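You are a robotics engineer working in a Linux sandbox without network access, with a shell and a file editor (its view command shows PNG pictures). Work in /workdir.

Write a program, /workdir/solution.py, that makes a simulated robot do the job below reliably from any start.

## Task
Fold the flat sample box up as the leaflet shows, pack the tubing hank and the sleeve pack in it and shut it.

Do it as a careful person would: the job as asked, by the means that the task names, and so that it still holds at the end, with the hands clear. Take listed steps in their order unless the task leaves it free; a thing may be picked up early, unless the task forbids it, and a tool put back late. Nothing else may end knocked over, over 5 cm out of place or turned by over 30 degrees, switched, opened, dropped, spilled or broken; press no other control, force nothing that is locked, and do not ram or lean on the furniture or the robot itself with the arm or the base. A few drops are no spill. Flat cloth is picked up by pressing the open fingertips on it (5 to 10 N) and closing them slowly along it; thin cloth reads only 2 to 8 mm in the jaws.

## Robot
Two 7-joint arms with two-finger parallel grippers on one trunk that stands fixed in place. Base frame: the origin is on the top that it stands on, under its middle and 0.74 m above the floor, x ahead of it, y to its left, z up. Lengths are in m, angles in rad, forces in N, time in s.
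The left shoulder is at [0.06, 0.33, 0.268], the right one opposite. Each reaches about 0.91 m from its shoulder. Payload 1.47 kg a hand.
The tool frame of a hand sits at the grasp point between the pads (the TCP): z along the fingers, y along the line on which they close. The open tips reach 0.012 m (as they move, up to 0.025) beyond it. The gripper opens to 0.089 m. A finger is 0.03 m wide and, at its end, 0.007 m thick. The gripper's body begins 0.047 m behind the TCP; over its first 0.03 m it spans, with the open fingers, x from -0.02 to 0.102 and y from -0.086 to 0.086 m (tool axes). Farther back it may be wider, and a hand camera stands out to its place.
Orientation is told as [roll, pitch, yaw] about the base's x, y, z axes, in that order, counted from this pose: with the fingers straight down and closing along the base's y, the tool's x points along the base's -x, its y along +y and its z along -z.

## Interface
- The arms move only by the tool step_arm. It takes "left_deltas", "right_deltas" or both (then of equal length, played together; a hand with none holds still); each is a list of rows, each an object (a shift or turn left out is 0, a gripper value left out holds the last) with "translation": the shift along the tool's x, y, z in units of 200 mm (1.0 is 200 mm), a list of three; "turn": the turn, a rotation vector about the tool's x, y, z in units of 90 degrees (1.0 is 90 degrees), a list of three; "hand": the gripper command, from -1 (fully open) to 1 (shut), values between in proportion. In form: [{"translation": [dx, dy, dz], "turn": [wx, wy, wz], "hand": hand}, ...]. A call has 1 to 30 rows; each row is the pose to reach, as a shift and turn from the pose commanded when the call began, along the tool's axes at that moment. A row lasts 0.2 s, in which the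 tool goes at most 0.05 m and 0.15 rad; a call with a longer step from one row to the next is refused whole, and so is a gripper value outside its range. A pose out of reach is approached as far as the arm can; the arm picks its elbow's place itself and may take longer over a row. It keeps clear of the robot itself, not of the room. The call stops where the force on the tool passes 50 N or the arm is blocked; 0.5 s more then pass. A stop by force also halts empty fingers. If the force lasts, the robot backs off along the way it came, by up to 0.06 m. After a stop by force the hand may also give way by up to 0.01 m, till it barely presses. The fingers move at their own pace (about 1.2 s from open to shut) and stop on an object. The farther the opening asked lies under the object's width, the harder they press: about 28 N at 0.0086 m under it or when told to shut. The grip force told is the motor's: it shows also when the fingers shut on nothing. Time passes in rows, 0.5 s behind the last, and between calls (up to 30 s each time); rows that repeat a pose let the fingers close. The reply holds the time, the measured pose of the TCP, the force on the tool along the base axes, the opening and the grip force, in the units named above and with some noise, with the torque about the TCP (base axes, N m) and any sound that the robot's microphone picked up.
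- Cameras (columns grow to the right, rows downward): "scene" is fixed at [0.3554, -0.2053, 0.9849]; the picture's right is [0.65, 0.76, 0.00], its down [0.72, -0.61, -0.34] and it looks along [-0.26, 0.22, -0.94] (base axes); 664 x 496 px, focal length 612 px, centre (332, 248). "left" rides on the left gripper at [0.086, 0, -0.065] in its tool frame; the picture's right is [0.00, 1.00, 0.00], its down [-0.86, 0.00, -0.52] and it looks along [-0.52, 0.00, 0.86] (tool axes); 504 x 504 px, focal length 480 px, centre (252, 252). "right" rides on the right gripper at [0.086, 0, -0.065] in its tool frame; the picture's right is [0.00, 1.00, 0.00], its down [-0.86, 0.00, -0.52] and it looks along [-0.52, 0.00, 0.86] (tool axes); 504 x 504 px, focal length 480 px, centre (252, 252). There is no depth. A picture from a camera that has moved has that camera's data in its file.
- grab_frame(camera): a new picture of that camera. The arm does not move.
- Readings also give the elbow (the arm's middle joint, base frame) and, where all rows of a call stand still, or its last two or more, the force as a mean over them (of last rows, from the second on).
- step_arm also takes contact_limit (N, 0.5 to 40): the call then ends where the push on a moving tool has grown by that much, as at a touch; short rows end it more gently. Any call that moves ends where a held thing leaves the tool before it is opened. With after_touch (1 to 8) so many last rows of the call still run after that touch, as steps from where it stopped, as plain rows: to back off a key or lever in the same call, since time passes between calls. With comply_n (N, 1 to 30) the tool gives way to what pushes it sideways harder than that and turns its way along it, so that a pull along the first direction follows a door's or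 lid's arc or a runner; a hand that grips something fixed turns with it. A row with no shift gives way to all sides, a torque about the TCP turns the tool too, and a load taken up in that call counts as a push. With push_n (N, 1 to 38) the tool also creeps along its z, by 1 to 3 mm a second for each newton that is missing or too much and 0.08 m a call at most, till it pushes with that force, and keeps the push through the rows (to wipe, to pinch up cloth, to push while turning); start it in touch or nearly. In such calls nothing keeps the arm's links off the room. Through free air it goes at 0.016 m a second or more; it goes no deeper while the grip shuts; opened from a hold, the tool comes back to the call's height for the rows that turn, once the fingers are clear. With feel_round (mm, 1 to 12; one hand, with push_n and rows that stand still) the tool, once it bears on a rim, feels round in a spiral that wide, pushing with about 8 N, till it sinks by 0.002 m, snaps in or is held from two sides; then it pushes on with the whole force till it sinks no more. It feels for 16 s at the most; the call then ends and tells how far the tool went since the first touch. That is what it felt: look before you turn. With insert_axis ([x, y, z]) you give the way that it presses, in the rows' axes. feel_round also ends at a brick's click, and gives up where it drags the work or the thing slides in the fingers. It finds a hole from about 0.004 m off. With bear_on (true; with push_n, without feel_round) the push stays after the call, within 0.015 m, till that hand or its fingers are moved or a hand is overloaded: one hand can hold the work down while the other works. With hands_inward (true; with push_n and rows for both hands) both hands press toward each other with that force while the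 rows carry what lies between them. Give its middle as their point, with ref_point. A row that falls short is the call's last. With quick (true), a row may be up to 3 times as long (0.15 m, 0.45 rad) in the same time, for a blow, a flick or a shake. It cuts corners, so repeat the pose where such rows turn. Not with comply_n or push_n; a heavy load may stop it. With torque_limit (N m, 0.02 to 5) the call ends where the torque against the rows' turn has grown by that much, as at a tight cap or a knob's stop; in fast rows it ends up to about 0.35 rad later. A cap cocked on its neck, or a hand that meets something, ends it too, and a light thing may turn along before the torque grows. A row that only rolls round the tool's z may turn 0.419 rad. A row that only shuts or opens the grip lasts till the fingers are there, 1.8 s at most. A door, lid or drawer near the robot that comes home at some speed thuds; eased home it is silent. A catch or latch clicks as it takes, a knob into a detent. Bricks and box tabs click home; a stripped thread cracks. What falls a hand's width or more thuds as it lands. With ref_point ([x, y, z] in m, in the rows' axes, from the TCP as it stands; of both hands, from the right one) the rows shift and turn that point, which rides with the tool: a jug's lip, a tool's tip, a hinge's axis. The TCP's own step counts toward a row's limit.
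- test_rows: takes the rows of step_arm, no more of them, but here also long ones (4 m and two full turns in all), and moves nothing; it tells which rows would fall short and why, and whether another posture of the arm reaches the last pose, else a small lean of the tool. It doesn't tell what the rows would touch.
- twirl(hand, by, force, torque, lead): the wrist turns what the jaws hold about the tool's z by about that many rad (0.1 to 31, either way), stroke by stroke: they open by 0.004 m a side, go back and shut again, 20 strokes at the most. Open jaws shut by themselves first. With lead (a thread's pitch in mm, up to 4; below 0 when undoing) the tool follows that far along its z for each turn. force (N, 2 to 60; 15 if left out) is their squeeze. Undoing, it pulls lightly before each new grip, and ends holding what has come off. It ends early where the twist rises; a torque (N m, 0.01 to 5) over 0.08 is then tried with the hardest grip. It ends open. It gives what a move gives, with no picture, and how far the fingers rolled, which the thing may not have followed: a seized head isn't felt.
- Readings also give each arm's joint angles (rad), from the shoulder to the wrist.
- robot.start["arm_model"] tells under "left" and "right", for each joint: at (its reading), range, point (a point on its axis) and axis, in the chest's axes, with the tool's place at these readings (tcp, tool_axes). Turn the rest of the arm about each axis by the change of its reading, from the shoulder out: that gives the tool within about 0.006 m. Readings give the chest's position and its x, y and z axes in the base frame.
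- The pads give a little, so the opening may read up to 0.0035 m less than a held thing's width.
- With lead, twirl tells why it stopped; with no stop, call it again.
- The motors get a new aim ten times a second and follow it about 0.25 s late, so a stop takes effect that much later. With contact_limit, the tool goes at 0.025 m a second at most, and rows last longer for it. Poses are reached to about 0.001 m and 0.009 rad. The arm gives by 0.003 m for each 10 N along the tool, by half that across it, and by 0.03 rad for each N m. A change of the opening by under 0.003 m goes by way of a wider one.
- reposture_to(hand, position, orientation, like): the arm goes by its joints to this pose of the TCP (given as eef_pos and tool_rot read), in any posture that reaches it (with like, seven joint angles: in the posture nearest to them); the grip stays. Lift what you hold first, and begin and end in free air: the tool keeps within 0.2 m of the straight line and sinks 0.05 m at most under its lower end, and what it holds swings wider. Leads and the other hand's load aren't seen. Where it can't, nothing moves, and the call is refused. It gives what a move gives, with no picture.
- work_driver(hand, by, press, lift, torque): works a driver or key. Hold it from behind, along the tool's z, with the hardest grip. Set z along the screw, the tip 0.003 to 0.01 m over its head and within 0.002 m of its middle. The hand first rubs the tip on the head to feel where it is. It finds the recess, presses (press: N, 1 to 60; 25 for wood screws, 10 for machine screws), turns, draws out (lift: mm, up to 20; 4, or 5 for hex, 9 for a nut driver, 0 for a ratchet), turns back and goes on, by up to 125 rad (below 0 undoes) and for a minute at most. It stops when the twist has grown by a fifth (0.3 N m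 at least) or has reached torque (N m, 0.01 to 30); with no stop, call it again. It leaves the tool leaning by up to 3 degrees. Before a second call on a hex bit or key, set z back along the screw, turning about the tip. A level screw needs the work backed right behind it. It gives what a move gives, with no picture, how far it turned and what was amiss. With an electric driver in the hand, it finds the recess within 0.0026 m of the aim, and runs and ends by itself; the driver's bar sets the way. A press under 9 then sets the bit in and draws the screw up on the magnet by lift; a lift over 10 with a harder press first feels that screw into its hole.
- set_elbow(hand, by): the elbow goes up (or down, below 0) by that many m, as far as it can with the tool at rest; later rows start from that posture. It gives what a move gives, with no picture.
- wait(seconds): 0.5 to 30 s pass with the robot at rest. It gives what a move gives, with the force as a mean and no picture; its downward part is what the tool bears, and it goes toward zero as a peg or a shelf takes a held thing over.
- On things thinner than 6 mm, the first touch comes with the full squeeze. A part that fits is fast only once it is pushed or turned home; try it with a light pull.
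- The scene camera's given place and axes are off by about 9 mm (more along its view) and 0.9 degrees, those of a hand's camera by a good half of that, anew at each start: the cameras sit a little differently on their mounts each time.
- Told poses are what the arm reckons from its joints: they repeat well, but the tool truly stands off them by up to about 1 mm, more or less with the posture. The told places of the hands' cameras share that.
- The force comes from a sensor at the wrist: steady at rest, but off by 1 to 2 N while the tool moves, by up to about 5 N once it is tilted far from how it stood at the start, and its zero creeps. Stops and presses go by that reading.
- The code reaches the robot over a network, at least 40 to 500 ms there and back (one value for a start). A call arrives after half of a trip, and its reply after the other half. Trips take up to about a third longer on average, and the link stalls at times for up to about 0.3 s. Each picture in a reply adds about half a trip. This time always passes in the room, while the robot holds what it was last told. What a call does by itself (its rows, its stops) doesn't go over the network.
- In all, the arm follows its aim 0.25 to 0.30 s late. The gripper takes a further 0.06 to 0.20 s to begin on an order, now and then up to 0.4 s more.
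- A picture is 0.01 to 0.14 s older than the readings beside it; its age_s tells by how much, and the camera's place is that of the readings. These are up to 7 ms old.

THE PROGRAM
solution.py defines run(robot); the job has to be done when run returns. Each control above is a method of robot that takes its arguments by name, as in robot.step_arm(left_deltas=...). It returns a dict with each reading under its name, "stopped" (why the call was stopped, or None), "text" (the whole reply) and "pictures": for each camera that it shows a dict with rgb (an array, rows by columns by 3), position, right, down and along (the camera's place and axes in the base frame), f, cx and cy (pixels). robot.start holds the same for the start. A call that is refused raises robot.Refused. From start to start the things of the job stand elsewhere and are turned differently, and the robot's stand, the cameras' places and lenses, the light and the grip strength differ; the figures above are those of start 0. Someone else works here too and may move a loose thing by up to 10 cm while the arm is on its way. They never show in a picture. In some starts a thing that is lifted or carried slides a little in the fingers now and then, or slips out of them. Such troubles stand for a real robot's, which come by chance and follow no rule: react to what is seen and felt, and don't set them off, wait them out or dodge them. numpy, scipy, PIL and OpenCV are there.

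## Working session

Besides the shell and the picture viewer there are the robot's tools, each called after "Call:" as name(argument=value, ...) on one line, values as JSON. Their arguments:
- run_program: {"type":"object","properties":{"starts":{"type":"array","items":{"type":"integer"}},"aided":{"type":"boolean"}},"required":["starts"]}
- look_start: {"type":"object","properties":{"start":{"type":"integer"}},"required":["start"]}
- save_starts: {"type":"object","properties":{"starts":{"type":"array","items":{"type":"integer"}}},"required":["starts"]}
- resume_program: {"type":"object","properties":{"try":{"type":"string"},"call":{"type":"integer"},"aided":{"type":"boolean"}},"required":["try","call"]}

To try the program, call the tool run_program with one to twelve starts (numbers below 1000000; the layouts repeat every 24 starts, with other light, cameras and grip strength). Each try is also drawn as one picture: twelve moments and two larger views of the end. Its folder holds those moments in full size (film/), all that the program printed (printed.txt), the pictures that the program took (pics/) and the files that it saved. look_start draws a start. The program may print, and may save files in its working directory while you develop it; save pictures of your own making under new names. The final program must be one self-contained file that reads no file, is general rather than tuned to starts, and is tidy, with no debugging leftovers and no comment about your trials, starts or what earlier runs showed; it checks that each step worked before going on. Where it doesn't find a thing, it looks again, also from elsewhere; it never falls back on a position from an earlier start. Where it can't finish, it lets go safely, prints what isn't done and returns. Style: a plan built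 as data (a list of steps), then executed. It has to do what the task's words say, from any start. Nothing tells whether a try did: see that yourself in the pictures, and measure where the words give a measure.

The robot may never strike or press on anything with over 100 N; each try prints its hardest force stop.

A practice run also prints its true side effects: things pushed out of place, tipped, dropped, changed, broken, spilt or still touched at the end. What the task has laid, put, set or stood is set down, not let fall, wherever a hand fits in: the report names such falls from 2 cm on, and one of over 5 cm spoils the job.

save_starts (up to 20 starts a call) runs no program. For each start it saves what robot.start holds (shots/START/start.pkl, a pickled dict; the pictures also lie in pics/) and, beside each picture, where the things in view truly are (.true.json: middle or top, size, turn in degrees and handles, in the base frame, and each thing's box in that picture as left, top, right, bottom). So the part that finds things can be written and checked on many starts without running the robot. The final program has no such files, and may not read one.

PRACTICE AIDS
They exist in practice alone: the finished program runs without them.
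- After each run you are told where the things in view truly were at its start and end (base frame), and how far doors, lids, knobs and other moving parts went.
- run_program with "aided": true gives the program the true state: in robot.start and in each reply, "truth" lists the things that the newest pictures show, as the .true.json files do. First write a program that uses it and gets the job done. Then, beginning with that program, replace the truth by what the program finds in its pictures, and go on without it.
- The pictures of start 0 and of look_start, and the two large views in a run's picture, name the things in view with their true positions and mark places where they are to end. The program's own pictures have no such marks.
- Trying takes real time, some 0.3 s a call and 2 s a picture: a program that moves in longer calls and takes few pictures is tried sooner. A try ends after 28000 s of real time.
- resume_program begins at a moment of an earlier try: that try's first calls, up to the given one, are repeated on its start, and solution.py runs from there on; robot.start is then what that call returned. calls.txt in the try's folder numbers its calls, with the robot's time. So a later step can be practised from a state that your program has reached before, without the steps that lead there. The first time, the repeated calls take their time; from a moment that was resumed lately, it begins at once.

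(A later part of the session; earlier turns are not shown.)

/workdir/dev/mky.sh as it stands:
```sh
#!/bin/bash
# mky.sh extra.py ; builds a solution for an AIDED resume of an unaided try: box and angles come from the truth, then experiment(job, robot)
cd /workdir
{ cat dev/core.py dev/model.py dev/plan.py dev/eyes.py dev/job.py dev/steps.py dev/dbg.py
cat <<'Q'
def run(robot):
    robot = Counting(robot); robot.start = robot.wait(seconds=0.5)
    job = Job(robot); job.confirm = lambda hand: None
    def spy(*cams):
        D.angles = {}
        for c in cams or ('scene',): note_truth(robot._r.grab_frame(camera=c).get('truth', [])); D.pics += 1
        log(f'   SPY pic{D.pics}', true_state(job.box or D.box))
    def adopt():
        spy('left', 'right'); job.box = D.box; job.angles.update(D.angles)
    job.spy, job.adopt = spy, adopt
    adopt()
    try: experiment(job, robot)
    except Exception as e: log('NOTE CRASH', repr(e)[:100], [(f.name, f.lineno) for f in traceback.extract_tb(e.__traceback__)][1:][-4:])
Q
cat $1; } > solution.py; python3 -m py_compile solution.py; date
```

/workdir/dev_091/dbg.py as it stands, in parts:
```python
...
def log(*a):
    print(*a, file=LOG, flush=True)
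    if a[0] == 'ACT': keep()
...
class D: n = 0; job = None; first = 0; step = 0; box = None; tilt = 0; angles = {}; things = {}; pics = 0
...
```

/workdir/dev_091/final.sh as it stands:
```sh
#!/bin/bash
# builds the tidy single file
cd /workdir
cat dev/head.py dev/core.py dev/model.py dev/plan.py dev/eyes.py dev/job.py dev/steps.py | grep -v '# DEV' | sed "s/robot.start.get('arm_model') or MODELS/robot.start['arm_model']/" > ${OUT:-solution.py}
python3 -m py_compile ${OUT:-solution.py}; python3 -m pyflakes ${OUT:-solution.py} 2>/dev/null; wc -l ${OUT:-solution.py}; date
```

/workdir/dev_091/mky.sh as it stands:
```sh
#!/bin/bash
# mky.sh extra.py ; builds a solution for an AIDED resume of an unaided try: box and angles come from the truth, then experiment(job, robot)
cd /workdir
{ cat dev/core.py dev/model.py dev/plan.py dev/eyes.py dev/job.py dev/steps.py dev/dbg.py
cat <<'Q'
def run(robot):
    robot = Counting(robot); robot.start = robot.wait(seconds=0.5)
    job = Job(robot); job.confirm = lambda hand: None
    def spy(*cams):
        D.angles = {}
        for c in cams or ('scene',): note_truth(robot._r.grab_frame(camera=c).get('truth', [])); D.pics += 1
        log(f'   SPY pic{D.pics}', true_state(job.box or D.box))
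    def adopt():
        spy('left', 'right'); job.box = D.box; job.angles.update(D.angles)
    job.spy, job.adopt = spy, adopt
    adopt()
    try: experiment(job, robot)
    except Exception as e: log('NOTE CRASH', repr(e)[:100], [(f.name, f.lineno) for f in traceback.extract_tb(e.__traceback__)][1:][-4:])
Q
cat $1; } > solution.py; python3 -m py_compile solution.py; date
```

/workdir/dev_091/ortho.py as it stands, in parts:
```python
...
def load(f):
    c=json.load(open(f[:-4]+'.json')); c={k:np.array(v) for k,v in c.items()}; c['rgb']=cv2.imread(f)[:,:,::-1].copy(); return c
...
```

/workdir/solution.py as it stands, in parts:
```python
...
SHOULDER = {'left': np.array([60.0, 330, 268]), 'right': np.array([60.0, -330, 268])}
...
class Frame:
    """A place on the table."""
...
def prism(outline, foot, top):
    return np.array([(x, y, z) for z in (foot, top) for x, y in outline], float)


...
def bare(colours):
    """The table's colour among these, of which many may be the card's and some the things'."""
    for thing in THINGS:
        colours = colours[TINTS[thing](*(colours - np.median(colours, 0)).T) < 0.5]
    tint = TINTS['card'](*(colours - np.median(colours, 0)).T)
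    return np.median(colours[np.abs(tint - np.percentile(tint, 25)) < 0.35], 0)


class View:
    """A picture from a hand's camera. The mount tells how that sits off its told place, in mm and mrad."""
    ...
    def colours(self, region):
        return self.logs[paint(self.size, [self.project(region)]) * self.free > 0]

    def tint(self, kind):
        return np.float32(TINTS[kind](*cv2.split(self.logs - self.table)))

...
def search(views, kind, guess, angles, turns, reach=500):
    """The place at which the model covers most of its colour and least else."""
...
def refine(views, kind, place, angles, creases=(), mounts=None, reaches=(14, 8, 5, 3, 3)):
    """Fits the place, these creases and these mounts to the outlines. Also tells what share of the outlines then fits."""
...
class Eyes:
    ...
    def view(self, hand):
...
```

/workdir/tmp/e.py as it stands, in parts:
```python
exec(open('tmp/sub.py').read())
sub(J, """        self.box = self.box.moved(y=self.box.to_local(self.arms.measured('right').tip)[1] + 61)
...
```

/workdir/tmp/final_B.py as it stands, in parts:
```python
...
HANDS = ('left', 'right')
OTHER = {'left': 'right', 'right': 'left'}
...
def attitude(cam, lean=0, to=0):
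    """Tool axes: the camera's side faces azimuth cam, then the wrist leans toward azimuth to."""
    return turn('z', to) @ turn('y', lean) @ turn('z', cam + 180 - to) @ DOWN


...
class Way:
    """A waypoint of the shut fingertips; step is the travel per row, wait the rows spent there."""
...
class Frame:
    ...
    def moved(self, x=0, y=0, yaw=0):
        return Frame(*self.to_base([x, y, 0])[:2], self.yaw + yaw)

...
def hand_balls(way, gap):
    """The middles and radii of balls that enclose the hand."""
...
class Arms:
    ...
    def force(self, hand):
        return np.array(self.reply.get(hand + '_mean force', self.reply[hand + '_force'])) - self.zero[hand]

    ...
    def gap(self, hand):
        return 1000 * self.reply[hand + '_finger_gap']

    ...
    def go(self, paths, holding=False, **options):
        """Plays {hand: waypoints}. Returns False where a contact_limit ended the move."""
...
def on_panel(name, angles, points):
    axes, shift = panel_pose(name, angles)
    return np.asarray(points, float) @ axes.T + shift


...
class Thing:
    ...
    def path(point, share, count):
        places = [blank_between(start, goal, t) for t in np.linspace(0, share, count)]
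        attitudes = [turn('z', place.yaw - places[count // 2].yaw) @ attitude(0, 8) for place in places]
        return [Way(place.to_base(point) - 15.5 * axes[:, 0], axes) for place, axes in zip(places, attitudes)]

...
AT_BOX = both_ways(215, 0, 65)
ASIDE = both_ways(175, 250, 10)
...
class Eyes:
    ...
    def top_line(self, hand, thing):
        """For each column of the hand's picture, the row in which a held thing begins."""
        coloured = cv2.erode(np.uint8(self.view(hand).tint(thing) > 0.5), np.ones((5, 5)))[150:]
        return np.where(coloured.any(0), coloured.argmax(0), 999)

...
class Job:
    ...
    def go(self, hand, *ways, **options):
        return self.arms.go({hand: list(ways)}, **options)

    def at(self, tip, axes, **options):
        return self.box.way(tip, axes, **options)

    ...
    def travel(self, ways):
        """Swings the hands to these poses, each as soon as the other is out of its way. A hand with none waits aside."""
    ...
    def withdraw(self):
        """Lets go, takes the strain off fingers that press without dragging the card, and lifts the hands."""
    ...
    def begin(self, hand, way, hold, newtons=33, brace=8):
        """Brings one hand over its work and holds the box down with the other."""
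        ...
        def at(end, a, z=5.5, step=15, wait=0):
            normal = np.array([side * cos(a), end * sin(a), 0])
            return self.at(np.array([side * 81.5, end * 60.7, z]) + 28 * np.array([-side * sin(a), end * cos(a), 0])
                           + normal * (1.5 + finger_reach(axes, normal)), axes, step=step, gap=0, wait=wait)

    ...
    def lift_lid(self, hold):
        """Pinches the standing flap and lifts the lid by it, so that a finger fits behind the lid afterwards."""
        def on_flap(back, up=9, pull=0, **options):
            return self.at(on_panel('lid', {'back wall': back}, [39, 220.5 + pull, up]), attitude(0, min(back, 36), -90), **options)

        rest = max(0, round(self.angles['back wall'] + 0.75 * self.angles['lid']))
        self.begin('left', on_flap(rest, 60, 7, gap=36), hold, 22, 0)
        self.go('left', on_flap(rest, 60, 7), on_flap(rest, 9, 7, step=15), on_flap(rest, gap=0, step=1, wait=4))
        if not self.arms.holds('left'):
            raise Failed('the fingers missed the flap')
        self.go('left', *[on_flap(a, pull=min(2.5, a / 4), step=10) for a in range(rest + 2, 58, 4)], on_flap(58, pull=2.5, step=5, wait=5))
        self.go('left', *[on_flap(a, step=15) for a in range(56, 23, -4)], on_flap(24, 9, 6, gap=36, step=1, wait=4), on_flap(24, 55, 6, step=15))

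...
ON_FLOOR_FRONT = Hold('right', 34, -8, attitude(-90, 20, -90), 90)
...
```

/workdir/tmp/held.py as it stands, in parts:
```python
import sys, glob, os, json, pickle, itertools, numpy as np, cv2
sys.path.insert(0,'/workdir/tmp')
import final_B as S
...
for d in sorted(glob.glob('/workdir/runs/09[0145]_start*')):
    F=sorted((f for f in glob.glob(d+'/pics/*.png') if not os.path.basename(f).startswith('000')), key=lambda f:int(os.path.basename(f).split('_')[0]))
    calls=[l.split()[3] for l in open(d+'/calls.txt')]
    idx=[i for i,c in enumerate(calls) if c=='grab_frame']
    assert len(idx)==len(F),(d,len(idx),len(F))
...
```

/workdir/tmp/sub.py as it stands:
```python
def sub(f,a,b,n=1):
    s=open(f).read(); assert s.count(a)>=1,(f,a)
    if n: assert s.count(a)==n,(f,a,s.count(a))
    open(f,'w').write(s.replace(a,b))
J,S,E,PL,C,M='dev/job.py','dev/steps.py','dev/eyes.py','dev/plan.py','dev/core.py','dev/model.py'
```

```bash
cd /workdir
cat > dev/z3.py <<'E'
def experiment(self, robot):
    hold = ON_FLOOR_FRONT
    def on_flap(back, up=9, pull=0, **options):
        return self.at(on_panel('lid', {'back wall': back}, [39, 220.5 + pull, up]), attitude(0, min(back, 36), -90), **options)
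    def both(tag):
        a = self.arms
        log('   BOTH', tag, {h: (a.force(h) @ self.box.axes).round(1).tolist() for h in HANDS}, 'gap', round(a.gap('left'), 1))
    for variant, dy in (('old', 0), ('split', 0), ('new', 0), ('old', 2), ('new', 2), ('new', -2)):
        self.box = D.box.moved(y=dy)
        log('VARIANT', variant, dy)
        try:
            self.begin('left', on_flap(0, 60, 7, gap=36), hold, 22, 0); both('held')
            if variant == 'old':
                self.go('left', on_flap(0, 60, 7), on_flap(0, 9, 7, step=15), on_flap(0, gap=0, step=1, wait=4)); both('end')
            elif variant == 'split':
                self.go('left', on_flap(0, 60, 7), on_flap(0, 9, 7, step=15, wait=2)); both('down')
                self.go('left', on_flap(0, 9, 6, gap=0, wait=3)); both('shut at 6')
            else:
                self.go('left', on_flap(0, 60, 7), on_flap(0, 9, 7, step=15), on_flap(0, pull=1.5, step=3, wait=2)); both('centred')
                self.go('left', on_flap(0, pull=1.5, gap=0, wait=3)); both('end')
        except Failed as e:
            log('NOTE', str(e)[:120]); both('stop')
        self.spy('right')
        self.withdraw(); self.travel(AT_BOX); self.spy('left', 'right')
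E
bash dev/mky.sh dev/z3.py
```

```text
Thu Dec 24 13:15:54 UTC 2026
```

Call:
resume_program(try="runs/095_start140", call=368, aided=true)

```text
start 140: the program ran to its end; ended at 877 s after 99 calls; force stops 1, the hardest at 50 N; side effects: none; picture: runs/096_start140/film.png
truly, at the start (base frame, m): flat sample box middle [0.262, -0.065, 0.002], turned 73.0 degrees; tubing hank middle [0.229, -0.285, 0.009], turned 44.0 degrees; flat sample box inside top [0.26, -0.065, 0.003], turned 73.0 degrees; sleeve pack middle [0.313, 0.204, 0.013], turned 161.0 degrees; flat sample box left front ear middle [0.313, -0.187, 0.002], turned to -0.0 degrees (shut 90.0, open 0.0); flat sample box inner wall middle [0.385, -0.103, 0.002], turned to 0.0 degrees (shut 90.0, open 0.0); flat sample box wall top middle [0.364, -0.097, 0.002], turned to -0.0 degrees (shut 90.0, open 0.0); flat sample box front wall middle [0.342, -0.09, 0.002], turned to -0.0 degrees (shut 90.0, open 0.0); flat sample box right front ear middle [0.372, 0.006, 0.002], turned to -0.0 degrees (shut 90.0, open 0.0); flat sample box right side middle [0.291, 0.031, 0.002], turned to 0.0 degrees (shut 90.0, open 0.0); flat sample box left side middle [0.232, -0.162, 0.002], turned to 0.0 degrees (shut 90.0, open 0.0); flat sample box right back ear middle [0.212, 0.055, 0.002], turned to 0.0 degrees (shut 90.0, open 0.0); flat sample box back wall middle [0.181, -0.041, 0.002], turned to -0.0 degrees (shut 90.0, open 0.0); flat sample box right lid wing middle [0.13, 0.07, 0.002], turned to 0.0 degrees (shut 90.0, open 0.0); flat sample box left back ear middle [0.153, -0.138, 0.002], turned to 0.0 degrees (shut 90.0, open 0.0); flat sample box lid middle [0.106, -0.018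, 0.002], turned to -0.0 degrees (shut 90.0, open 0.0)
truly, at the end (base frame, m): flat sample box middle [0.204, -0.079, 0.002], turned -1.0 degrees; tubing hank middle [0.229, -0.285, 0.009], turned 44.0 degrees; flat sample box inside top [0.204, -0.077, 0.003], turned -1.0 degrees; sleeve pack middle [0.253, 0.305, 0.013], turned -90.0 degrees; flat sample box wall top middle [0.203, -0.14, 0.041], turned to 89.9 degrees (shut 90.0, open 0.0); flat sample box right side middle [0.285, -0.081, 0.021], turned to 91.8 degrees (shut 90.0, open 0.0); flat sample box right lid wing middle [0.283, 0.084, 0.016], turned to 94.8 degrees (shut 90.0, open 0.0); flat sample box inner wall middle [0.203, -0.136, 0.021], turned to 89.1 degrees (shut 90.0, open 0.0); flat sample box front wall middle [0.203, -0.143, 0.021], turned to 89.2 degrees (shut 90.0, open 0.0); flat sample box lid flap middle [0.209, 0.15, 0.014], turned to 58.4 degrees (shut 90.0, open 0.0); flat sample box right back ear middle [0.264, -0.019, 0.02], turned to 89.0 degrees (shut 90.0, open 0.0); flat sample box lid middle [0.208, 0.083, 0.002], turned to 0.1 degrees (shut 90.0, open 0.0); flat sample box left lid wing middle [0.131, 0.087, 0.016], turned to 92.5 degrees (shut 90.0, open 0.0); flat sample box left side middle [0.123, -0.077, 0.021], turned to 90.4 degrees (shut 90.0, open 0.0); flat sample box left back ear middle [0.147, -0.017, 0.021], turned to 89.1 degrees (shut 90.0, open 0.0); flat sample box back wall middle [0.206, 0.005, 0.002], turned to -0.2 degrees (shut 90.0, open 0.0)
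truly, parts that move: flat sample box left front ear turns from 90 (shut) to 0 (open) degrees: -0 at the start, -77.8 to 145.8 on the way, 89.5 at the end; flat sample box inner wall turns from 90 (shut) to 0 (open) degrees: 0 at the start, 0 to 108.3 on the way, 89.1 at the end; flat sample box wall top turns from 90 (shut) to 0 (open) degrees: -0 at the start, -0.1 to 98.6 on the way, 89.9 at the end; flat sample box front wall turns from 90 (shut) to 0 (open) degrees: -0 at the start, -0 to 91.4 on the way, 89.2 at the end; flat sample box right front ear turns from 90 (shut) to 0 (open) degrees: -0 at the start, -74 to 147.3 on the way, 89.5 at the end; flat sample box right side turns from 90 (shut) to 0 (open) degrees: 0 at the start, 0 to 159 on the way, 91.8 at the end; flat sample box left side turns from 90 (shut) to 0 (open) degrees: 0 at the start, 0 to 160.2 on the way, 90.4 at the end; flat sample box right back ear turns from 90 (shut) to 0 (open) degrees: 0 at the start, -74 to 114.4 on the way, 89 at the end
```

```bash
cd /workdir; grep -n "VARIANT\|BOTH\|NOTE\|SPY\|stopped" runs/096_start140/log.txt | cut -c1-230; echo; awk '/VARIANT old 0/,/VARIANT new 0/' runs/096_start140/log.txt | grep '^#' | cut -c1-170
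```

```text
1:   SPY pic2 FLAP=58 FW=89 IW=89 LFE=90 LW=93 RBE=89 RFE=90 RS=92 RW=95 WT=90 box=[0. 0.] 0.0 t0
2:VARIANT old 0
10:   BOTH held {'left': [-0.7, 0.2, -0.8], 'right': [-0.2, -2.0, 21.8]} gap 36.4
12:   BOTH end {'left': [1.7, 3.6, 0.4], 'right': [-0.1, -1.2, 21.0]} gap 3.2
13:   SPY pic3 FLAP=90 FW=89 IW=89 LFE=90 LS=90 RBE=89 RFE=90 RS=92 RW=95 WT=90 box=[0. 1.] 0.0 t0
18:   SPY pic5 FLAP=58 FW=89 IW=89 LFE=90 LS=90 LW=93 RBE=89 RFE=90 RS=92 RW=95 WT=90 box=[-1. -5.] 0.0 t0
19:VARIANT split 0
28:   BOTH held {'left': [-0.6, 0.3, -0.9], 'right': [0.4, -0.7, 23.2]} gap 36.0
30:   BOTH down {'left': [-0.5, 0.2, -1.1], 'right': [0.4, -0.7, 23.1]} gap 36.0
31:#23 770s | l [40.5 222.7 10.6] e[1.5 -3.8 1.6] F[-1.6 -1.8 0. ] g2.8 stopped in row 4 (right hand): the force on the tool passed its limit at 50 N (the readings are from after the stop); the commanded pose is now the measured o
32:NOTE a move fell short: stopped in row 4 (right hand): the force on the tool passed its limit at 50 N (the readings are from 
33:   BOTH stop {'left': [-1.6, -1.8, 0.0], 'right': [0.2, -0.4, 23.3]} gap 2.8
34:   SPY pic6 FLAP=88 FW=89 IW=89 LFE=90 LS=90 RBE=89 RFE=90 RS=92 RW=95 WT=90 box=[1. 2.] 0.0 t0
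39:   SPY pic8 FLAP=58 FW=89 IW=89 LFE=90 LS=90 LW=93 RBE=89 RFE=90 RS=92 RW=95 WT=90 box=[ 0. -5.] -1.0 t0
40:VARIANT new 0
48:   BOTH held {'left': [-0.7, 0.2, -1.0], 'right': [-1.2, -0.6, 22.3]} gap 36.0
50:   BOTH centred {'left': [-0.7, 0.2, -0.9], 'right': [-1.5, -0.4, 22.2]} gap 36.0
52:   BOTH end {'left': [-0.6, 1.9, 0.0], 'right': [-1.5, -0.5, 22.2]} gap 2.8
53:   SPY pic9 FLAP=90 FW=89 IW=89 LFE=90 LS=90 RBE=89 RFE=90 RS=92 RW=95 WT=90 box=[0. 0.] 0.0 t0
58:   SPY pic11 FLAP=58 FW=89 IW=89 LFE=90 LS=90 LW=93 RBE=89 RFE=90 RS=92 RW=95 WT=90 box=[-1. -2.] 0.0 t0
59:VARIANT old 2
68:   BOTH held {'left': [-0.6, 0.2, -0.6], 'right': [0.3, -0.6, 24.1]} gap 36.0
70:   BOTH end {'left': [1.5, 4.2, 2.9], 'right': [0.2, 1.8, 21.3]} gap 3.2
71:   SPY pic12 FLAP=90 FW=89 IW=89 LFE=90 LS=90 RBE=89 RFE=90 RS=92 RW=95 WT=90 box=[1. 0.] 0.0 t0
76:   SPY pic14 FLAP=58 FW=89 IW=89 LFE=90 LS=90 LW=92 RBE=89 RFE=90 RS=92 RW=95 WT=90 box=[ 1. -4.] 0.0 t0
77:VARIANT new 2
85:   BOTH held {'left': [-0.8, 0.2, -0.7], 'right': [-1.2, -0.6, 25.0]} gap 36.0
87:   BOTH centred {'left': [-0.5, 0.3, -0.7], 'right': [-1.0, -0.6, 25.2]} gap 36.0
89:   BOTH end {'left': [-1.5, -2.8, -0.5], 'right': [-0.8, -0.3, 24.6]} gap 2.8
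90:   SPY pic15 FLAP=89 FW=89 IW=89 LFE=90 LS=90 RBE=89 RFE=90 RS=92 RW=95 WT=90 box=[-0. -1.] 0.0 t0
95:   SPY pic17 FLAP=58 FW=89 IW=89 LFE=90 LS=90 LW=92 RBE=89 RFE=90 RS=92 RW=95 WT=90 box=[ 0. -4.] 0.0 t0
96:VARIANT new -2
104:   BOTH held {'left': [-0.7, 0.1, -0.7], 'right': [-1.4, -1.6, 24.7]} gap 36.0
106:   BOTH centred {'left': [-0.5, 0.6, -0.8], 'right': [-1.1, -1.8, 25.7]} gap 36.0
108:   BOTH end {'left': [0.2, 3.4, 0.6], 'right': [-1.0, -1.8, 25.6]} gap 2.8
109:   SPY pic18 FLAP=90 FW=89 IW=89 LFE=90 LS=90 RBE=89 RFE=90 RS=92 RW=95 WT=90 box=[0. 2.] 0.0 t0
114:   SPY pic20 FLAP=58 FW=89 IW=89 LFE=90 LS=90 LW=92 RBE=89 RFE=90 RS=92 RW=95 WT=90 box=[-0.9 -2. ] 0.0 t0

#2 731s | l [68.1 185.6 266. ] e[0. 0. 0.] F[-0.8 0.4 -1. ] g36.4 | r [68.1 -67.8 266. ] e[0. 0. 0.] F[-0.4 1.2 -0.6] g0.0
#3 734s | l [39.1 227.7 140.4] e[0. 0. 0.] F[-0.8 0.1 -0.8] g36.4
#4 735s | r [34.1 -8.1 140.6] e[0. 0. 0.] F[0.1 1.2 -1. ] g0.0
#5 736s | r [33.6 -7.9 52.4] e[-0.4 0.1 -0.9] F[-0.2 1.3 -1. ] g0.0
#6 739s | r [33.5 -7.9 11.7] e[-0.5 0.1 -0.6] F[-0.1 1.3 -1. ] g0.0
#7 740s | r [33.4 -7.9 9. ] e[-0.6 0.1 3.7] F[-4.2 -5.4 21.9] g0.0
#8 742s | r [33.5 -7.9 9.2] e[1.9 3.2 5.7] F[-0.2 -2. 21.9] g0.0
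#9 746s | l [38.6 222.3 8.8] e[-0.4 1.8 -0.2] F[1.7 3.6 0.4] g3.2
#10 748s | l [38.3 221.1 8.8] e[-0.7 0.6 -0.2] F[-0.9 1.8 -0.6] g17.2
#11 750s | l [37.9 221.4 139.3] e[-0.3 0.3 -0.7] F[-1. 0.3 -1.3] g16.8 | r [33.3 -7.6 139. ] e[-0.1 -0. -1. ] F[0.2 0.4 0.4] g0.0
#12 751s | r [68.4 -67.4 266.6] e[0. 0. 0.] F[-0.4 -0.2 0.9] g0.0
#13 753s | l [68.5 185.5 266. ] e[0. 0. 0.] F[-0.4 0.3 -1. ] g16.8
#14 755s | l [69.4 190.7 265.8] e[-0.1 0.1 -0.2] F[-0.6 0.2 -1. ] g36.0
#15 757s | l [39.4 227.8 139.9] e[0. 0. 0.] F[-0.8 0.3 -0.9] g36.0
#16 758s | r [34.4 -8.5 140.3] e[0. 0. 0.] F[-0.1 -0.1 0.4] g0.0
#17 759s | r [34.2 -6.7 52.5] e[0.2 1.3 -0.8] F[0. 0.1 0.2] g0.0
#18 762s | r [34.2 -6.7 12.1] e[0.2 1.3 -0.2] F[0.2 -0.1 0.2] g0.0
#19 764s | r [34.2 -6.3 8.8] e[0.2 1.7 3.5] F[-4.2 -5.4 20.3] g0.0
#20 765s | r [34.1 -6.4 9. ] e[2.7 5. 6.2] F[1.2 0.5 18.6] g0.0
#21 767s | r [34.2 -6.4 8.9] e[2.7 5.4 7.2] F[0.3 -0.7 23.2] g0.0
#22 769s | l [38.7 227.4 8.9] e[-0.3 -0.1 -0.1] F[-0.5 0.2 -1.1] g36.0
#23 770s | l [40.5 222.7 10.6] e[1.5 -3.8 1.6] F[-1.6 -1.8 0. ] g2.8 stopped in row 4 (right hand): the force on the tool passed its limit at 50 N (the readings are from 
#24 772s | l [40.6 222.9 10.6] e[0.1 0.2 0. ] F[-0.6 1.1 -0.8] g17.2
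#25 774s | l [40.7 222.1 140.3] e[0.1 -0.8 0.3] F[-0.7 0.3 -1. ] g16.8 | r [35. -6.3 139.2] e[1. -0.1 -0.8] F[-0. 0.4 -0.3] g0.0
#26 775s | r [68.9 -62. 265.5] e[0. 0. 0.] F[-0.4 0.2 0.3] g0.0
#27 777s | l [68.8 190.6 266.6] e[0. 0. 0.] F[-0.4 0.2 -0.9] g16.8
```

```bash
cd /workdir; python3 - <<'E'
exec(open('tmp/sub.py').read())
sub(J,"on_flap(rest, 9, 7, step=15), on_flap(rest, gap=0, step=1, wait=4))",
 "on_flap(rest, 9, 7, step=15), on_flap(rest, pull=1.5, step=3, wait=2),\n                on_flap(rest, pull=1.5, gap=0, wait=3))   # shut only astride the crease, or the jaws would pull at the box")
sub(J,"pull=min(2.5, a / 4)","pull=min(2.5, 1.5 + a / 10)")
E
grep -n "def top_line" -A12 dev/eyes.py; grep -n "top_line\|shift_of" dev/*.py | grep -v "^dev/x\|^dev/z"
cat > tmp/a148.py <<'E'
import sys, glob, os, json, itertools, numpy as np, cv2
sys.path.insert(0,'/workdir/tmp')
import final_B as S
from PIL import Image
exec(open('/workdir/tmp/held.py').read().split('out=[]')[0])
d='/workdir/runs/094_start148'
F=sorted((f for f in glob.glob(d+'/pics/*.png') if not os.path.basename(f).startswith('000')), key=lambda f:int(os.path.basename(f).split('_')[0]))
calls=[l.split()[3] for l in open(d+'/calls.txt')]
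idx=[i for i,c in enumerate(calls) if c=='grab_frame']
print(' '.join(os.path.basename(F[idx.index(i)])[:5] if c=='grab_frame' else c[0] for i,c in enumerate(calls)).replace('s s','ss').replace('s s','ss').replace('r r','rr')[400:])
E
python3 tmp/a148.py
```

```text
273:    def top_line(self, hand, thing):
274-        """For each column of the hand's picture, the row in which a held thing begins."""
275-        coloured = cv2.erode(np.uint8(self.view(hand).tint(thing) > 0.5), np.ones((5, 5)))[150:]
276-        return np.where(coloured.any(0), coloured.argmax(0), 999)
277-
278-    def shift_of(self, hand, thing, line):
279-        """By how many pixels a held thing has moved since it showed that top line."""
280-        shifts = np.abs(self.top_line(hand, thing) - line)[line < 999]
281-        log('NOTE hold', len(shifts), len(shifts) and np.percentile(shifts, (10, 50, 90)), round(self.arms.gap(hand), 1))  # DEV
282-        return np.percentile(shifts, 90) if len(shifts) else 0
dev/dbg.py:51:if hasattr(Eyes, 'top_line'):
dev/eyes.py:273:    def top_line(self, hand, thing):
dev/eyes.py:278:    def shift_of(self, hand, thing, line):
dev/eyes.py:280:        shifts = np.abs(self.top_line(hand, thing) - line)[line < 999]
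dev/fake.py:39:    def top_line(s,*a): return 0
dev/fake.py:40:    def shift_of(s,*a): return 0
dev/fake.py:55:    _Job.look=look; _Job.carry=carry; _Job.move_box=move_box; Eyes.shift_of=lambda *a:0
dev/job.py:498:        line = self.eyes.top_line(hand, thing)
dev/job.py:506:                if self.eyes.shift_of(hand, thing, line) > 30 or self.arms.gap(hand) < width - 2:
ssss rr s 213_l 214_r s rr 219_r ssssss rr s 230_l 231_r s rr 235_r ssss 240_r sssssssss rr s 255_l 256_r s rr 260_r ssss 265_r sssssssssssss rr s 284_l 285_r s rr 290_r ssss 295_r sssss rr s 305_l 306_r s rr 310_rr r s 315_l 316_r s rr sssssssssssssssssssss rr s 346_l 347_r s rr 351_rr r s 355_l 356_r s rr ssssss rr s 370_l 371_r s rr 375_l rr s 380_l 381_r s rr sssssssssssssssss rr s 406_l 407_r s rr 411_l rr s 416_l 417_r s rr sssssssssssssss rr s 440_l 441_r s rr 445_r sssss 451_r sssssssssssss rr s 469_l 470_r s rr 474_l sssss 481_l sssss rr s 490_l 491_r s rr 495_l sssss 502_l sss rr s 509_l 510_rr r 513_r s r s 517_r sss 521_r s 523_r s 525_r ssss rr s 534_l 535_r 536_l 537_rr r 540_l s r s 544_l sss 548_l s 550_l s 552_l ssss rr s 560_l 561_r 562_l 563_r s rr 568_l rr s 572_l 573_r s rr sssssssssssssss rr s 596_l 597_r
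```

```bash
cd /workdir; cat >> tmp/a148.py <<'E'
table={}
for f in F:
    h=f[:-4].split('_')[-1]
    if h not in table:
        side=np.sign(S.SHOULDER[h][1])
        table[h]=S.bare(view(f).colours(S.prism(list(itertools.product((130,295),(side*170,side*410))),0,0)))
names=['310_right','351_right','375_left','411_left','568_left']
W=280; im=Image.new('RGB',(W*5,W*2))
for i,n in enumerate(names):
    f=f'{d}/pics/{n}.png'; v=view(f); v.table=table[v.hand]
    im.paste(Image.open(f).convert('RGB').resize((W,W)),(i*W,0))
    t=v.tint('card'); im.paste(Image.fromarray(np.uint8(np.clip(t,0,2)*127)).convert('RGB').resize((W,W)),(i*W,W))
im.save('/workdir/tmp/alarm148.png'); print(table)
E
python3 tmp/a148.py | tail -1; grep -n "def edges" -A20 solution.py
```

```text
{'left': array([5.3920336, 5.310909 , 5.1104364], dtype=float32), 'right': array([5.2702813, 5.155276 , 4.90976  ], dtype=float32)}
645:    def edges(self, kind, pixels, normals, reach):
646-        """How far along each normal that kind of thing's colour ends, or nan."""
647-        steps = np.arange(-reach - 3, reach + 3.1, 0.5)
648-        across = pixels[:, None] + normals[:, None] * steps[:, None]
649-        tint = np.clip(sample(self.tint(kind), across), -0.5, 2)
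650-        free = sample(self.free, across) > 0.99
651-        is_edge = (tint[:, :-12] > 0.55) & (tint[:, 12:] < np.maximum(0.7, tint[:, :-12] - 0.8)) & free[:, :-12] & free[:, 12:]
652-        fall = (tint[:, 4:-8] - tint[:, 8:-4]) * is_edge
653-        best = (fall / (1 + (steps[6:-6] / reach) ** 2)).argmax(1)
654-        return np.where(fall[np.arange(len(fall)), best] > 0.25, steps[6 + best], np.nan)
655-
656-
657-def solids_at(kind, place, angles):
658-    parts = [on_panel(name, angles, corners) for name, corners in PANEL_SOLIDS] if kind == 'card' else kind.solids
659-    return [place.to_base(corners) for corners in parts]
660-
661-
662-def search(views, kind, guess, angles, turns, reach=500):
663-    """The place at which the model covers most of its colour and least else."""
664-    spectra = [np.fft.rfft2(view.from_above(kind)) for view in views]
665-    shifts = [CELL * np.fft.fftfreq(count, 1 / count) for count in PLAN_SIZE]
```

View /workdir/tmp/alarm148.png

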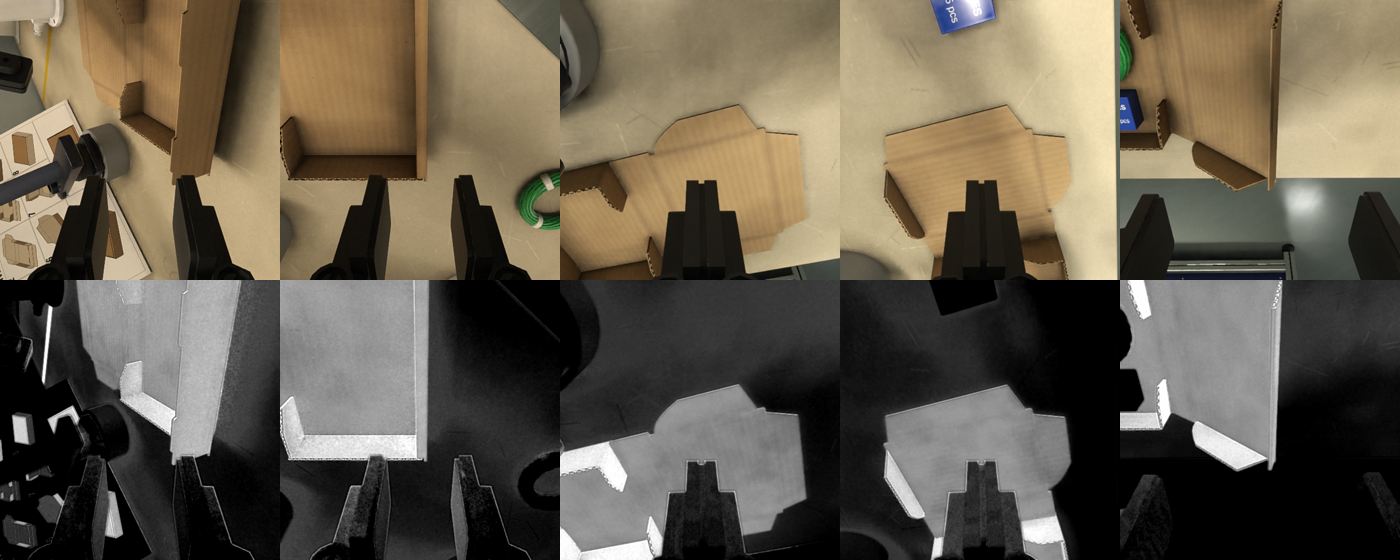

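```bash
cd /workdir; grep -n "def survey" -A22 solution.py; cat >> tmp/a148.py <<'E'
np.set_printoptions(precision=1,suppress=True)
mounts={h:np.zeros(6) for h in S.HANDS}
def V(n):
    f=f'{d}/pics/{n}.png'; h=n.split('_')[1]; v=S.View(h,pic(f),mounts[h],[[],[]]); v.table=table[h]; return v
first=[os.path.basename(f)[:-4] for f in F[:8]]; print(first)
vs=[V(n) for n in first]
pl=S.search(vs,'card',S.Frame(200,0,0),{},range(-180,180,5))
pl,_,sh=S.refine(vs,'card',pl,{},mounts=mounts,reaches=(20,14,8,5,3,3,3)); print(pl,sh,mounts)
ang={'right side':92,'left side':90,'right front ear':90,'left front ear':90,'right back ear':89,'left back ear':89,'front wall':89,'wall top':88,'inner wall':91}
for pair,one,extra in ((('370_left','371_right'),'375_left',{}),(('406_left','407_right'),'411_left',{'left wing':92})):
    a={**ang,**extra}
    p,_,sh=S.refine([V(n) for n in pair],'card',S.Frame(208,-58,0),a); q,_,s2=S.refine([V(one)],'card',p,a)
    print('pair',p,round(sh,2),'glance',q,round(s2,2))
E
python3 tmp/a148.py | tail -4
```

```text
1007:    def survey(self):
1008-        """Finds the blank and the things, and learns from views all round how the cameras sit on the hands."""
1009-        views = self.views(ASIDE)
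1010-        for ways in (*ACROSS, AT_BOX):
1011-            views += self.views(ways)
1012-        self.box = self.eyes.calibrate(views)
1013-        if not self.box:
1014-            raise Failed('the blank is nowhere to be seen')
1015-        self.note_things(views)
1016-        for thing in set(THINGS) - set(self.things):
1017-            self.seek(thing)
1018-
1019-    def look(self, expect):
1020-        views = []
1021-        for ways in (AT_BOX, *ACROSS, ASIDE):
1022-            views += self.views(ways)
1023-            seen = self.eyes.follow(views, self.box, self.angles, expect, self.loose)
1024-            if seen:
1025-                self.box, self.angles = seen
1026-                self.note_things(views)
1027-                return
1028-        raise Failed('the box is nowhere to be seen')
1029-
['005_left', '006_right', '008_left', '012_right', '016_left', '020_right', '024_left', '025_right']
Frame(x=np.float64(164.36184061712353), y=np.float64(-41.81040364915311), yaw=np.float64(110.27885838383322)) 0.9165103189493433 {'left': array([ 5.3,  1.8,  2.1, -2.1,  1.9,  6. ]), 'right': array([ 1. ,  4.2,  1.3,  0. , -5.6,  1.9])}
pair Frame(x=np.float64(209.19657962467772), y=np.float64(-59.8694018174535), yaw=np.float64(-0.37428434220218004)) 0.75 glance Frame(x=np.float64(210.47343446338814), y=np.float64(-54.15894328866362), yaw=np.float64(0.37104151711403316)) 0.8
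pair Frame(x=np.float64(207.2048240005872), y=np.float64(-62.04641485304667), yaw=np.float64(-0.4599552562052393)) 0.79 glance Frame(x=np.float64(211.56346995315226), y=np.float64(-61.06722919728339), yaw=np.float64(0.06739537185113169)) 0.99
```

```bash
cd /workdir; ls shots | tr '\n' ' '; python3 - <<'E'
import json,glob
for f in glob.glob('/workdir/shots/4/pics/*scene*.true.json')+glob.glob('/workdir/shots/4/*scene*.true.json'):
    t=json.load(open(f)); t=t if isinstance(t,list) else t.get('things',t)
    print([(x['name'],x.get('centre'),x.get('yaw')) for x in t if x['name']=='flat sample box'])
E
sed -n 678,700p solution.py; grep -n "^ASIDE\|^ACROSS\|^AT_BOX" -A2 solution.py | cut -c1-200; grep -n "    def between" -B2 solution.py | head -1; diff <(sed -n '/^def refine/,/^def bend/p' tmp/final_B.py) <(sed -n '/^def refine/,/^def bend/p' dev/eyes.py | grep -v '# DEV') | head; sed -n '/^def refine/,/^def bend/p' tmp/final_B.py | head -32
```

```text
0 1 10 11 12 13 14 15 16 17 18 19 2 20 21 22 23 3 4 5 6 7 8 9 [('flat sample box', [0.165, -0.039, 0.002], 110.0)]

def refine(views, kind, place, angles, creases=(), mounts=None, reaches=(14, 8, 5, 3, 3)):
    """Fits the place, these creases and these mounts to the outlines. Also tells what share of the outlines then fits."""
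    hands = list(mounts or ())
    prior = np.array([place.x, place.y, place.yaw, 0, *[angles[name] for name in creases], *np.zeros(6 * len(hands))], float)
    doubt = np.array([30, 30, 10, 0.5, *[6] * len(creases), *[3, 3, 3, 6, 6, 6] * len(hands)])
    values = prior.copy()

    def solids(values):
        return solids_at(kind, Frame(*values[:3]), {**angles, **dict(zip(creases, values[4:]))})

    def pixels(values, marks):
        corners, mounted = np.concatenate(solids(values)), dict(zip(hands, values[4 + len(creases):].reshape(-1, 6)))
        return [view.project(weights @ corners, mounted.get(view.hand)) + values[3] * normals for view, weights, normals in marks]

    share = 0
    for reach in reaches:
        marks = [mark for view in views if len((mark := (view, *view.silhouette(kind, solids(values))))[1])]
        if sum(len(mark[1]) for mark in marks) < 12:
            break
        now = pixels(values, marks)
        miss = np.concatenate([view.edges(kind, at, normals, reach) for (view, _, normals), at in zip(marks, now)])
        normals, now, share = np.concatenate([mark[2] for mark in marks]), np.concatenate(now), np.mean(np.abs(miss) <= 2)
526:AT_BOX = both_ways(215, 0, 65)
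527:ASIDE = both_ways(175, 250, 10)
528-FARTHER_OUT = both_ways(230, 330, -10)
529:ACROSS = [{hand: way} for az in (-45, 10) for hand, way in both_ways(215, 0, az).items()]
530-
531-
192-
def refine(views, kind, place, angles, creases=(), mounts=None, reaches=(14, 8, 5, 3, 3)):
    """Fits the place, these creases and these mounts to the outlines. Also tells what share of the outlines then fits."""
    hands = list(mounts or ())
    prior = np.array([place.x, place.y, place.yaw, 0, *[angles[name] for name in creases], *np.zeros(6 * len(hands))], float)
    doubt = np.array([30, 30, 10, 0.5, *[6] * len(creases), *[3, 3, 3, 6, 6, 6] * len(hands)])
    values = prior.copy()

    def solids(values):
        return solids_at(kind, Frame(*values[:3]), {**angles, **dict(zip(creases, values[4:]))})

    def pixels(values, marks):
        corners, mounted = np.concatenate(solids(values)), dict(zip(hands, values[4 + len(creases):].reshape(-1, 6)))
        return [view.project(weights @ corners, mounted.get(view.hand)) + values[3] * normals for view, weights, normals in marks]

    share = 0
    for reach in reaches:
        marks = [mark for view in views if len((mark := (view, *view.silhouette(kind, solids(values))))[1])]
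        if sum(len(mark[1]) for mark in marks) < 12:
            break
        now = pixels(values, marks)
        miss = np.concatenate([view.edges(kind, at, normals, reach) for (view, _, normals), at in zip(marks, now)])
        normals, now, share = np.concatenate([mark[2] for mark in marks]), np.concatenate(now), np.mean(np.abs(miss) <= 2)
        slopes = np.transpose([((np.concatenate(pixels(values + step, marks)) - now) * normals).sum(1) * 10
                               for step in np.eye(len(values)) / 10])[~np.isnan(miss)]
        miss, change = miss[~np.isnan(miss)], np.zeros(len(values))
        for scale in np.geomspace(reach, max(1, reach / 4), 5):
            weighted = slopes.T / 4 / (1 + ((miss - slopes @ change) / scale) ** 2) ** 2
            change = np.linalg.solve(weighted @ slopes + np.diag(doubt ** -2), weighted @ miss + (prior - values) / doubt ** 2)
        values += change
        for hand, mount in zip(hands, values[4 + len(creases):].reshape(-1, 6)):
            mounts[hand][:] = mount
    return Frame(*values[:3]), {**angles, **dict(zip(creases, values[4:]))}, share
```

```bash
cd /workdir; nproc; cat > tmp/cal.py <<'E'
import os
os.environ['OMP_NUM_THREADS']=os.environ['OPENBLAS_NUM_THREADS']='1'
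import sys, glob, json, itertools, numpy as np, cv2
cv2.setNumThreads(1)
sys.path.insert(0,'/workdir/tmp')
import final_B as S
from PIL import Image
from multiprocessing import Pool
np.set_printoptions(precision=1,suppress=True)
def pic(f):
    p=json.load(open(f[:-4]+'.json')); p['rgb']=np.array(Image.open(f).convert('RGB')); return p
def way(p):
    r,dn,al=(np.array(p[k]) for k in ('right','down','along')); x=-0.516*al-0.857*dn; z=0.857*al-0.516*dn
    return S.Way(1000*np.array(p['position'])-86*x+65*z+S.TIP*z,np.array([x,r,z]).T)
def truth(n):
    f=(glob.glob(f'/workdir/shots/{n%24}/pics/*.true.json'))
    for g in f:
        t=json.load(open(g)); t=t if isinstance(t,list) else t.get('things',t)
        for x in t:
            if x['name']=='flat sample box': return 1000*x['centre'][0],1000*x['centre'][1],x['yaw']
def load(d):
    F=sorted((f for f in glob.glob(d+'/pics/*.png') if not os.path.basename(f).startswith('000')), key=lambda f:int(os.path.basename(f).split('_')[0]))
    mounts={h:np.zeros(6) for h in S.HANDS}; table={}
    def V(f,other=None):
        p=pic(f); h=f[:-4].split('_')[-1]
        balls=[S.hand_balls(way(p),88),S.hand_balls(way(pic(other)) if other else S.ASIDE[S.OTHER[h]],88)]
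        v=S.View(h,p,mounts[h],[np.concatenate(x) for x in zip(*balls)])
        if h not in table:
            side=np.sign(S.SHOULDER[h][1]); table[h]=S.bare(v.colours(S.prism(list(itertools.product((130,295),(side*170,side*410))),0,0)))
        v.table=table[h]; return v
    vs=[V(f) for f in F[:6]]+[V(F[6],F[7]),V(F[7],F[6])]
    return vs,[V(F[-2],F[-1]),V(F[-1],F[-2])],mounts
SHUT={n:90 for n in ('right side','left side','right front ear','left front ear','right back ear','left back ear','front wall','wall top','inner wall','left wing','right wing')}|{'back wall':87,'lid':93,'flap':86}
def one(d):
    vs,last,mounts=load(d); t=truth(int(d.split('start')[1])); out=[]
    p0=S.search(vs,'card',S.Frame(200,0,0),{},range(-180,180,5))
    for reaches in ((20,14,8,5,3,3,3),(30,30,20,20,14,14,8,8,5,5,3,3,3)):
        p,_,sh=S.refine(vs,'card',p0,{},mounts=mounts,reaches=reaches)
        s2=S.refine(last,'card',S.Frame(206,-58,-1),SHUT)[2]
        out.append((np.array([p.x-t[0],p.y-t[1]]),round(sh,2),round(s2,2),np.concatenate(list(mounts.values())).copy()))
    return d[-3:],out
if __name__=='__main__':
    with Pool(min(8,os.cpu_count())) as P:
        R=P.map(one,sorted(glob.glob('/workdir/runs/09[0145]_start*')))
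    for n,o in R:
        if min(o[0][1],o[0][2])<0.9 or np.abs(o[0][3]-o[1][3]).max()>1.5 or np.abs(o[0][0]).max()>2: print(n,*[f'| err {a} sh {b} end {c} m {m}' for a,b,c,m in o])
    for k in (0,1): print(k,np.median([o[k][1] for _,o in R]),np.median([o[k][2] for _,o in R]),np.max([np.hypot(*o[k][0]) for _,o in R]))
E
time python3 tmp/cal.py
```

```text
2
111 | err [ 2.6 -0. ] sh 0.98 end 0.96 m [-0.9  0.4 -5.8 -7.3 -1.  -9.4 -1.6 -2.1 11.8  5.4 -3.2  1.3] | err [ 2.6 -0. ] sh 0.97 end 0.96 m [-1.   0.5 -5.8 -7.3 -0.9 -9.2 -1.6 -2.1 11.8  5.3 -3.1  1.4]
112 | err [1.5 0.9] sh 0.89 end 0.97 m [-4.1  2.8 14.9 -4.1  5.1 -5.9  3.3  4.   6.6  0.5  8.7  2.4] | err [1.5 0.9] sh 0.88 end 0.96 m [-3.9  2.8 14.8 -4.1  4.5 -6.1  3.3  3.9  6.6  0.4  8.6  2.3]
117 | err [1.2 1.1] sh 0.89 end 1.0 m [-1.4 -2.2  5.5 -1.7 -1.9 -2.7  5.3 -2.9  1.9 -3.2  9.4 -1.7] | err [1.2 1.1] sh 0.89 end 1.0 m [-1.4 -2.2  5.4 -1.6 -1.8 -2.7  5.4 -2.9  1.8 -3.1  9.3 -1.6]
120 | err [ 0.8 -0.9] sh 0.96 end 0.04 m [ 0.5  1.4  6.   0.6  6.7 -9.  -5.8 -0.3 -8.9  1.  -6.7 -2.3] | err [ 0.8 -0.9] sh 0.96 end 0.03 m [ 0.4  1.5  6.   0.7  6.7 -8.9 -5.7 -0.3 -9.   1.  -6.8 -2.3]
122 | err [ 1.  -1.6] sh 0.91 end 0.88 m [-1.8 -0.2 -2.9  1.3  1.6  2.  -3.  -1.2  7.9 -1.7  1.4  3.6] | err [ 1.  -1.6] sh 0.91 end 0.88 m [-1.8 -0.2 -2.8  1.2  1.5  1.9 -2.9 -1.2  7.9 -1.7  1.1  3.5]
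148 | err [-0.6 -2.8] sh 0.93 end 0.87 m [ 5.2  1.7  2.1 -2.2  2.2  5.7  0.9  4.2  1.3 -0.  -5.4  2.1] | err [-0.6 -2.8] sh 0.93 end 0.89 m [ 5.2  1.6  2.1 -2.3  2.1  5.8  0.9  4.1  1.3 -0.1 -5.2  2.2]
134 | err [ 1.  -0.2] sh 0.9 end 0.88 m [ 1.  -1.1  4.   0.   0.9 -5.5 -4.  -6.9 -3.1  1.9 -1.9  2.6] | err [ 1.  -0.2] sh 0.9 end 0.88 m [ 0.9 -1.1  3.9  0.1  1.2 -5.4 -4.  -6.9 -3.1  1.8 -1.9  2.6]
0 0.98 1.0 2.9098037001865658
1 0.98 1.0 2.906115465402428
real	1m44.778s
user	3m9.477s
sys	0m11.869s
```

```bash
cd /workdir; python3 - <<'E'
exec(open('tmp/sub.py').read())
s=open(E).read(); i=s.index("    def top_line(self"); j=s.index("if len(shifts) else 0\n",i)+len("if len(shifts) else 0\n")
new='''    def top_lines(self, hand, thing):
        """For each column of the hand's picture, the row in which a held thing begins, judged by three depths of its colour."""
        tint = self.view(hand).tint(thing)
        masks = [cv2.erode(np.uint8(tint > least), np.ones((5, 5)))[150:] for least in (0.5, 0.35, 0.25)]
        return [np.where(mask.any(0), mask.argmax(0), 999) for mask in masks]

    def shift_of(self, hand, thing, lines):
        """By how many pixels a held thing has moved since it showed these top lines. Shade or glare moves only some of them."""
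        shifts = [np.abs(now - line)[line < 999] for now, line in zip(self.top_lines(hand, thing), lines)]
        return min((np.percentile(shift, 90) for shift in shifts if len(shift)), default=0)
'''
open(E,'w').write(s[:i]+new+s[j:])
sub(J,"line = self.eyes.top_line(hand, thing)","lines = self.eyes.top_lines(hand, thing)")
sub(J,"self.eyes.shift_of(hand, thing, line) > 30","self.eyes.shift_of(hand, thing, lines) > 25")
sub('dev/dbg.py',"'top_line'","'top_lines'"); sub('dev/fake.py',"def top_line(","def top_lines(")
E
bash dev/final.sh; cp solution.py tmp/final_C.py; diff tmp/final_B.py solution.py
cat > tmp/held3.py <<'E'
import sys, pickle, json, numpy as np
sys.path.insert(0,'/workdir/tmp')
import final_C as S
from PIL import Image
T={t.name:t for t in S.THINGS}
class Eye(S.Eyes):
    def __init__(s,files,table): s.files,s.t=iter(files),table
    def view(s,hand):
        f=next(s.files); p=json.load(open(f[:-4]+'.json')); p['rgb']=np.array(Image.open(f).convert('RGB'))
        v=S.View(hand,p,np.zeros(6),[[],[]]); v.table=s.t; return v
for d,name,grp,table in pickle.load(open('/workdir/tmp/held.pkl','rb')):
    e=Eye(grp,table); l=e.top_lines('left',T[name]); r=[round(float(e.shift_of('left',T[name],l)),1) for _ in grp[1:]]
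    if max(r)>9: print(d[-3:],name,r)
E
python3 tmp/held3.py
```

```text
1369 solution.py
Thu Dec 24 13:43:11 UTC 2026
799,807c799,808
<     def top_line(self, hand, thing):
<         """For each column of the hand's picture, the row in which a held thing begins."""
<         coloured = cv2.erode(np.uint8(self.view(hand).tint(thing) > 0.5), np.ones((5, 5)))[150:]
<         return np.where(coloured.any(0), coloured.argmax(0), 999)
< 
<     def shift_of(self, hand, thing, line):
<         """By how many pixels a held thing has moved since it showed that top line."""
<         shifts = np.abs(self.top_line(hand, thing) - line)[line < 999]
<         return np.percentile(shifts, 90) if len(shifts) else 0
---
>     def top_lines(self, hand, thing):
>         """For each column of the hand's picture, the row in which a held thing begins, judged by three depths of its colour."""
>         tint = self.view(hand).tint(thing)
>         masks = [cv2.erode(np.uint8(tint > least), np.ones((5, 5)))[150:] for least in (0.5, 0.35, 0.25)]
>         return [np.where(mask.any(0), mask.argmax(0), 999) for mask in masks]
> 
>     def shift_of(self, hand, thing, lines):
>         """By how many pixels a held thing has moved since it showed these top lines. Shade or glare moves only some of them."""
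>         shifts = [np.abs(now - line)[line < 999] for now, line in zip(self.top_lines(hand, thing), lines)]
>         return min((np.percentile(shift, 90) for shift in shifts if len(shift)), default=0)
1198c1199,1200
<         self.go('left', on_flap(rest, 60, 7), on_flap(rest, 9, 7, step=15), on_flap(rest, gap=0, step=1, wait=4))
---
>         self.go('left', on_flap(rest, 60, 7), on_flap(rest, 9, 7, step=15), on_flap(rest, pull=1.5, step=3, wait=2),
>                 on_flap(rest, pull=1.5, gap=0, wait=3))   # shut only astride the crease, or the jaws would pull at the box
1201c1203
<         self.go('left', *[on_flap(a, pull=min(2.5, a / 4), step=10) for a in range(rest + 2, 58, 4)], on_flap(58, pull=2.5, step=5, wait=5))
---
>         self.go('left', *[on_flap(a, pull=min(2.5, 1.5 + a / 10), step=10) for a in range(rest + 2, 58, 4)], on_flap(58, pull=2.5, step=5, wait=5))
1299c1301
<         line = self.eyes.top_line(hand, thing)
---
>         lines = self.eyes.top_lines(hand, thing)
1307c1309
<                 if self.eyes.shift_of(hand, thing, line) > 30 or self.arms.gap(hand) < width - 2:
---
>                 if self.eyes.shift_of(hand, thing, lines) > 25 or self.arms.gap(hand) < width - 2:
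115 tubing hank [30.0]
127 tubing hank [29.0]
127 tubing hank [14.0, 14.0]
129 tubing hank [18.0, 19.0]
130 sleeve pack [13.0, 12.0]
151 tubing hank [47.3]
153 tubing hank [16.0, 17.0]
154 sleeve pack [11.0, 10.0]
134 sleeve pack [1.0, 9.1]
137 sleeve pack [3.0, 10.0]
143 sleeve pack [2.0, 10.0]
```

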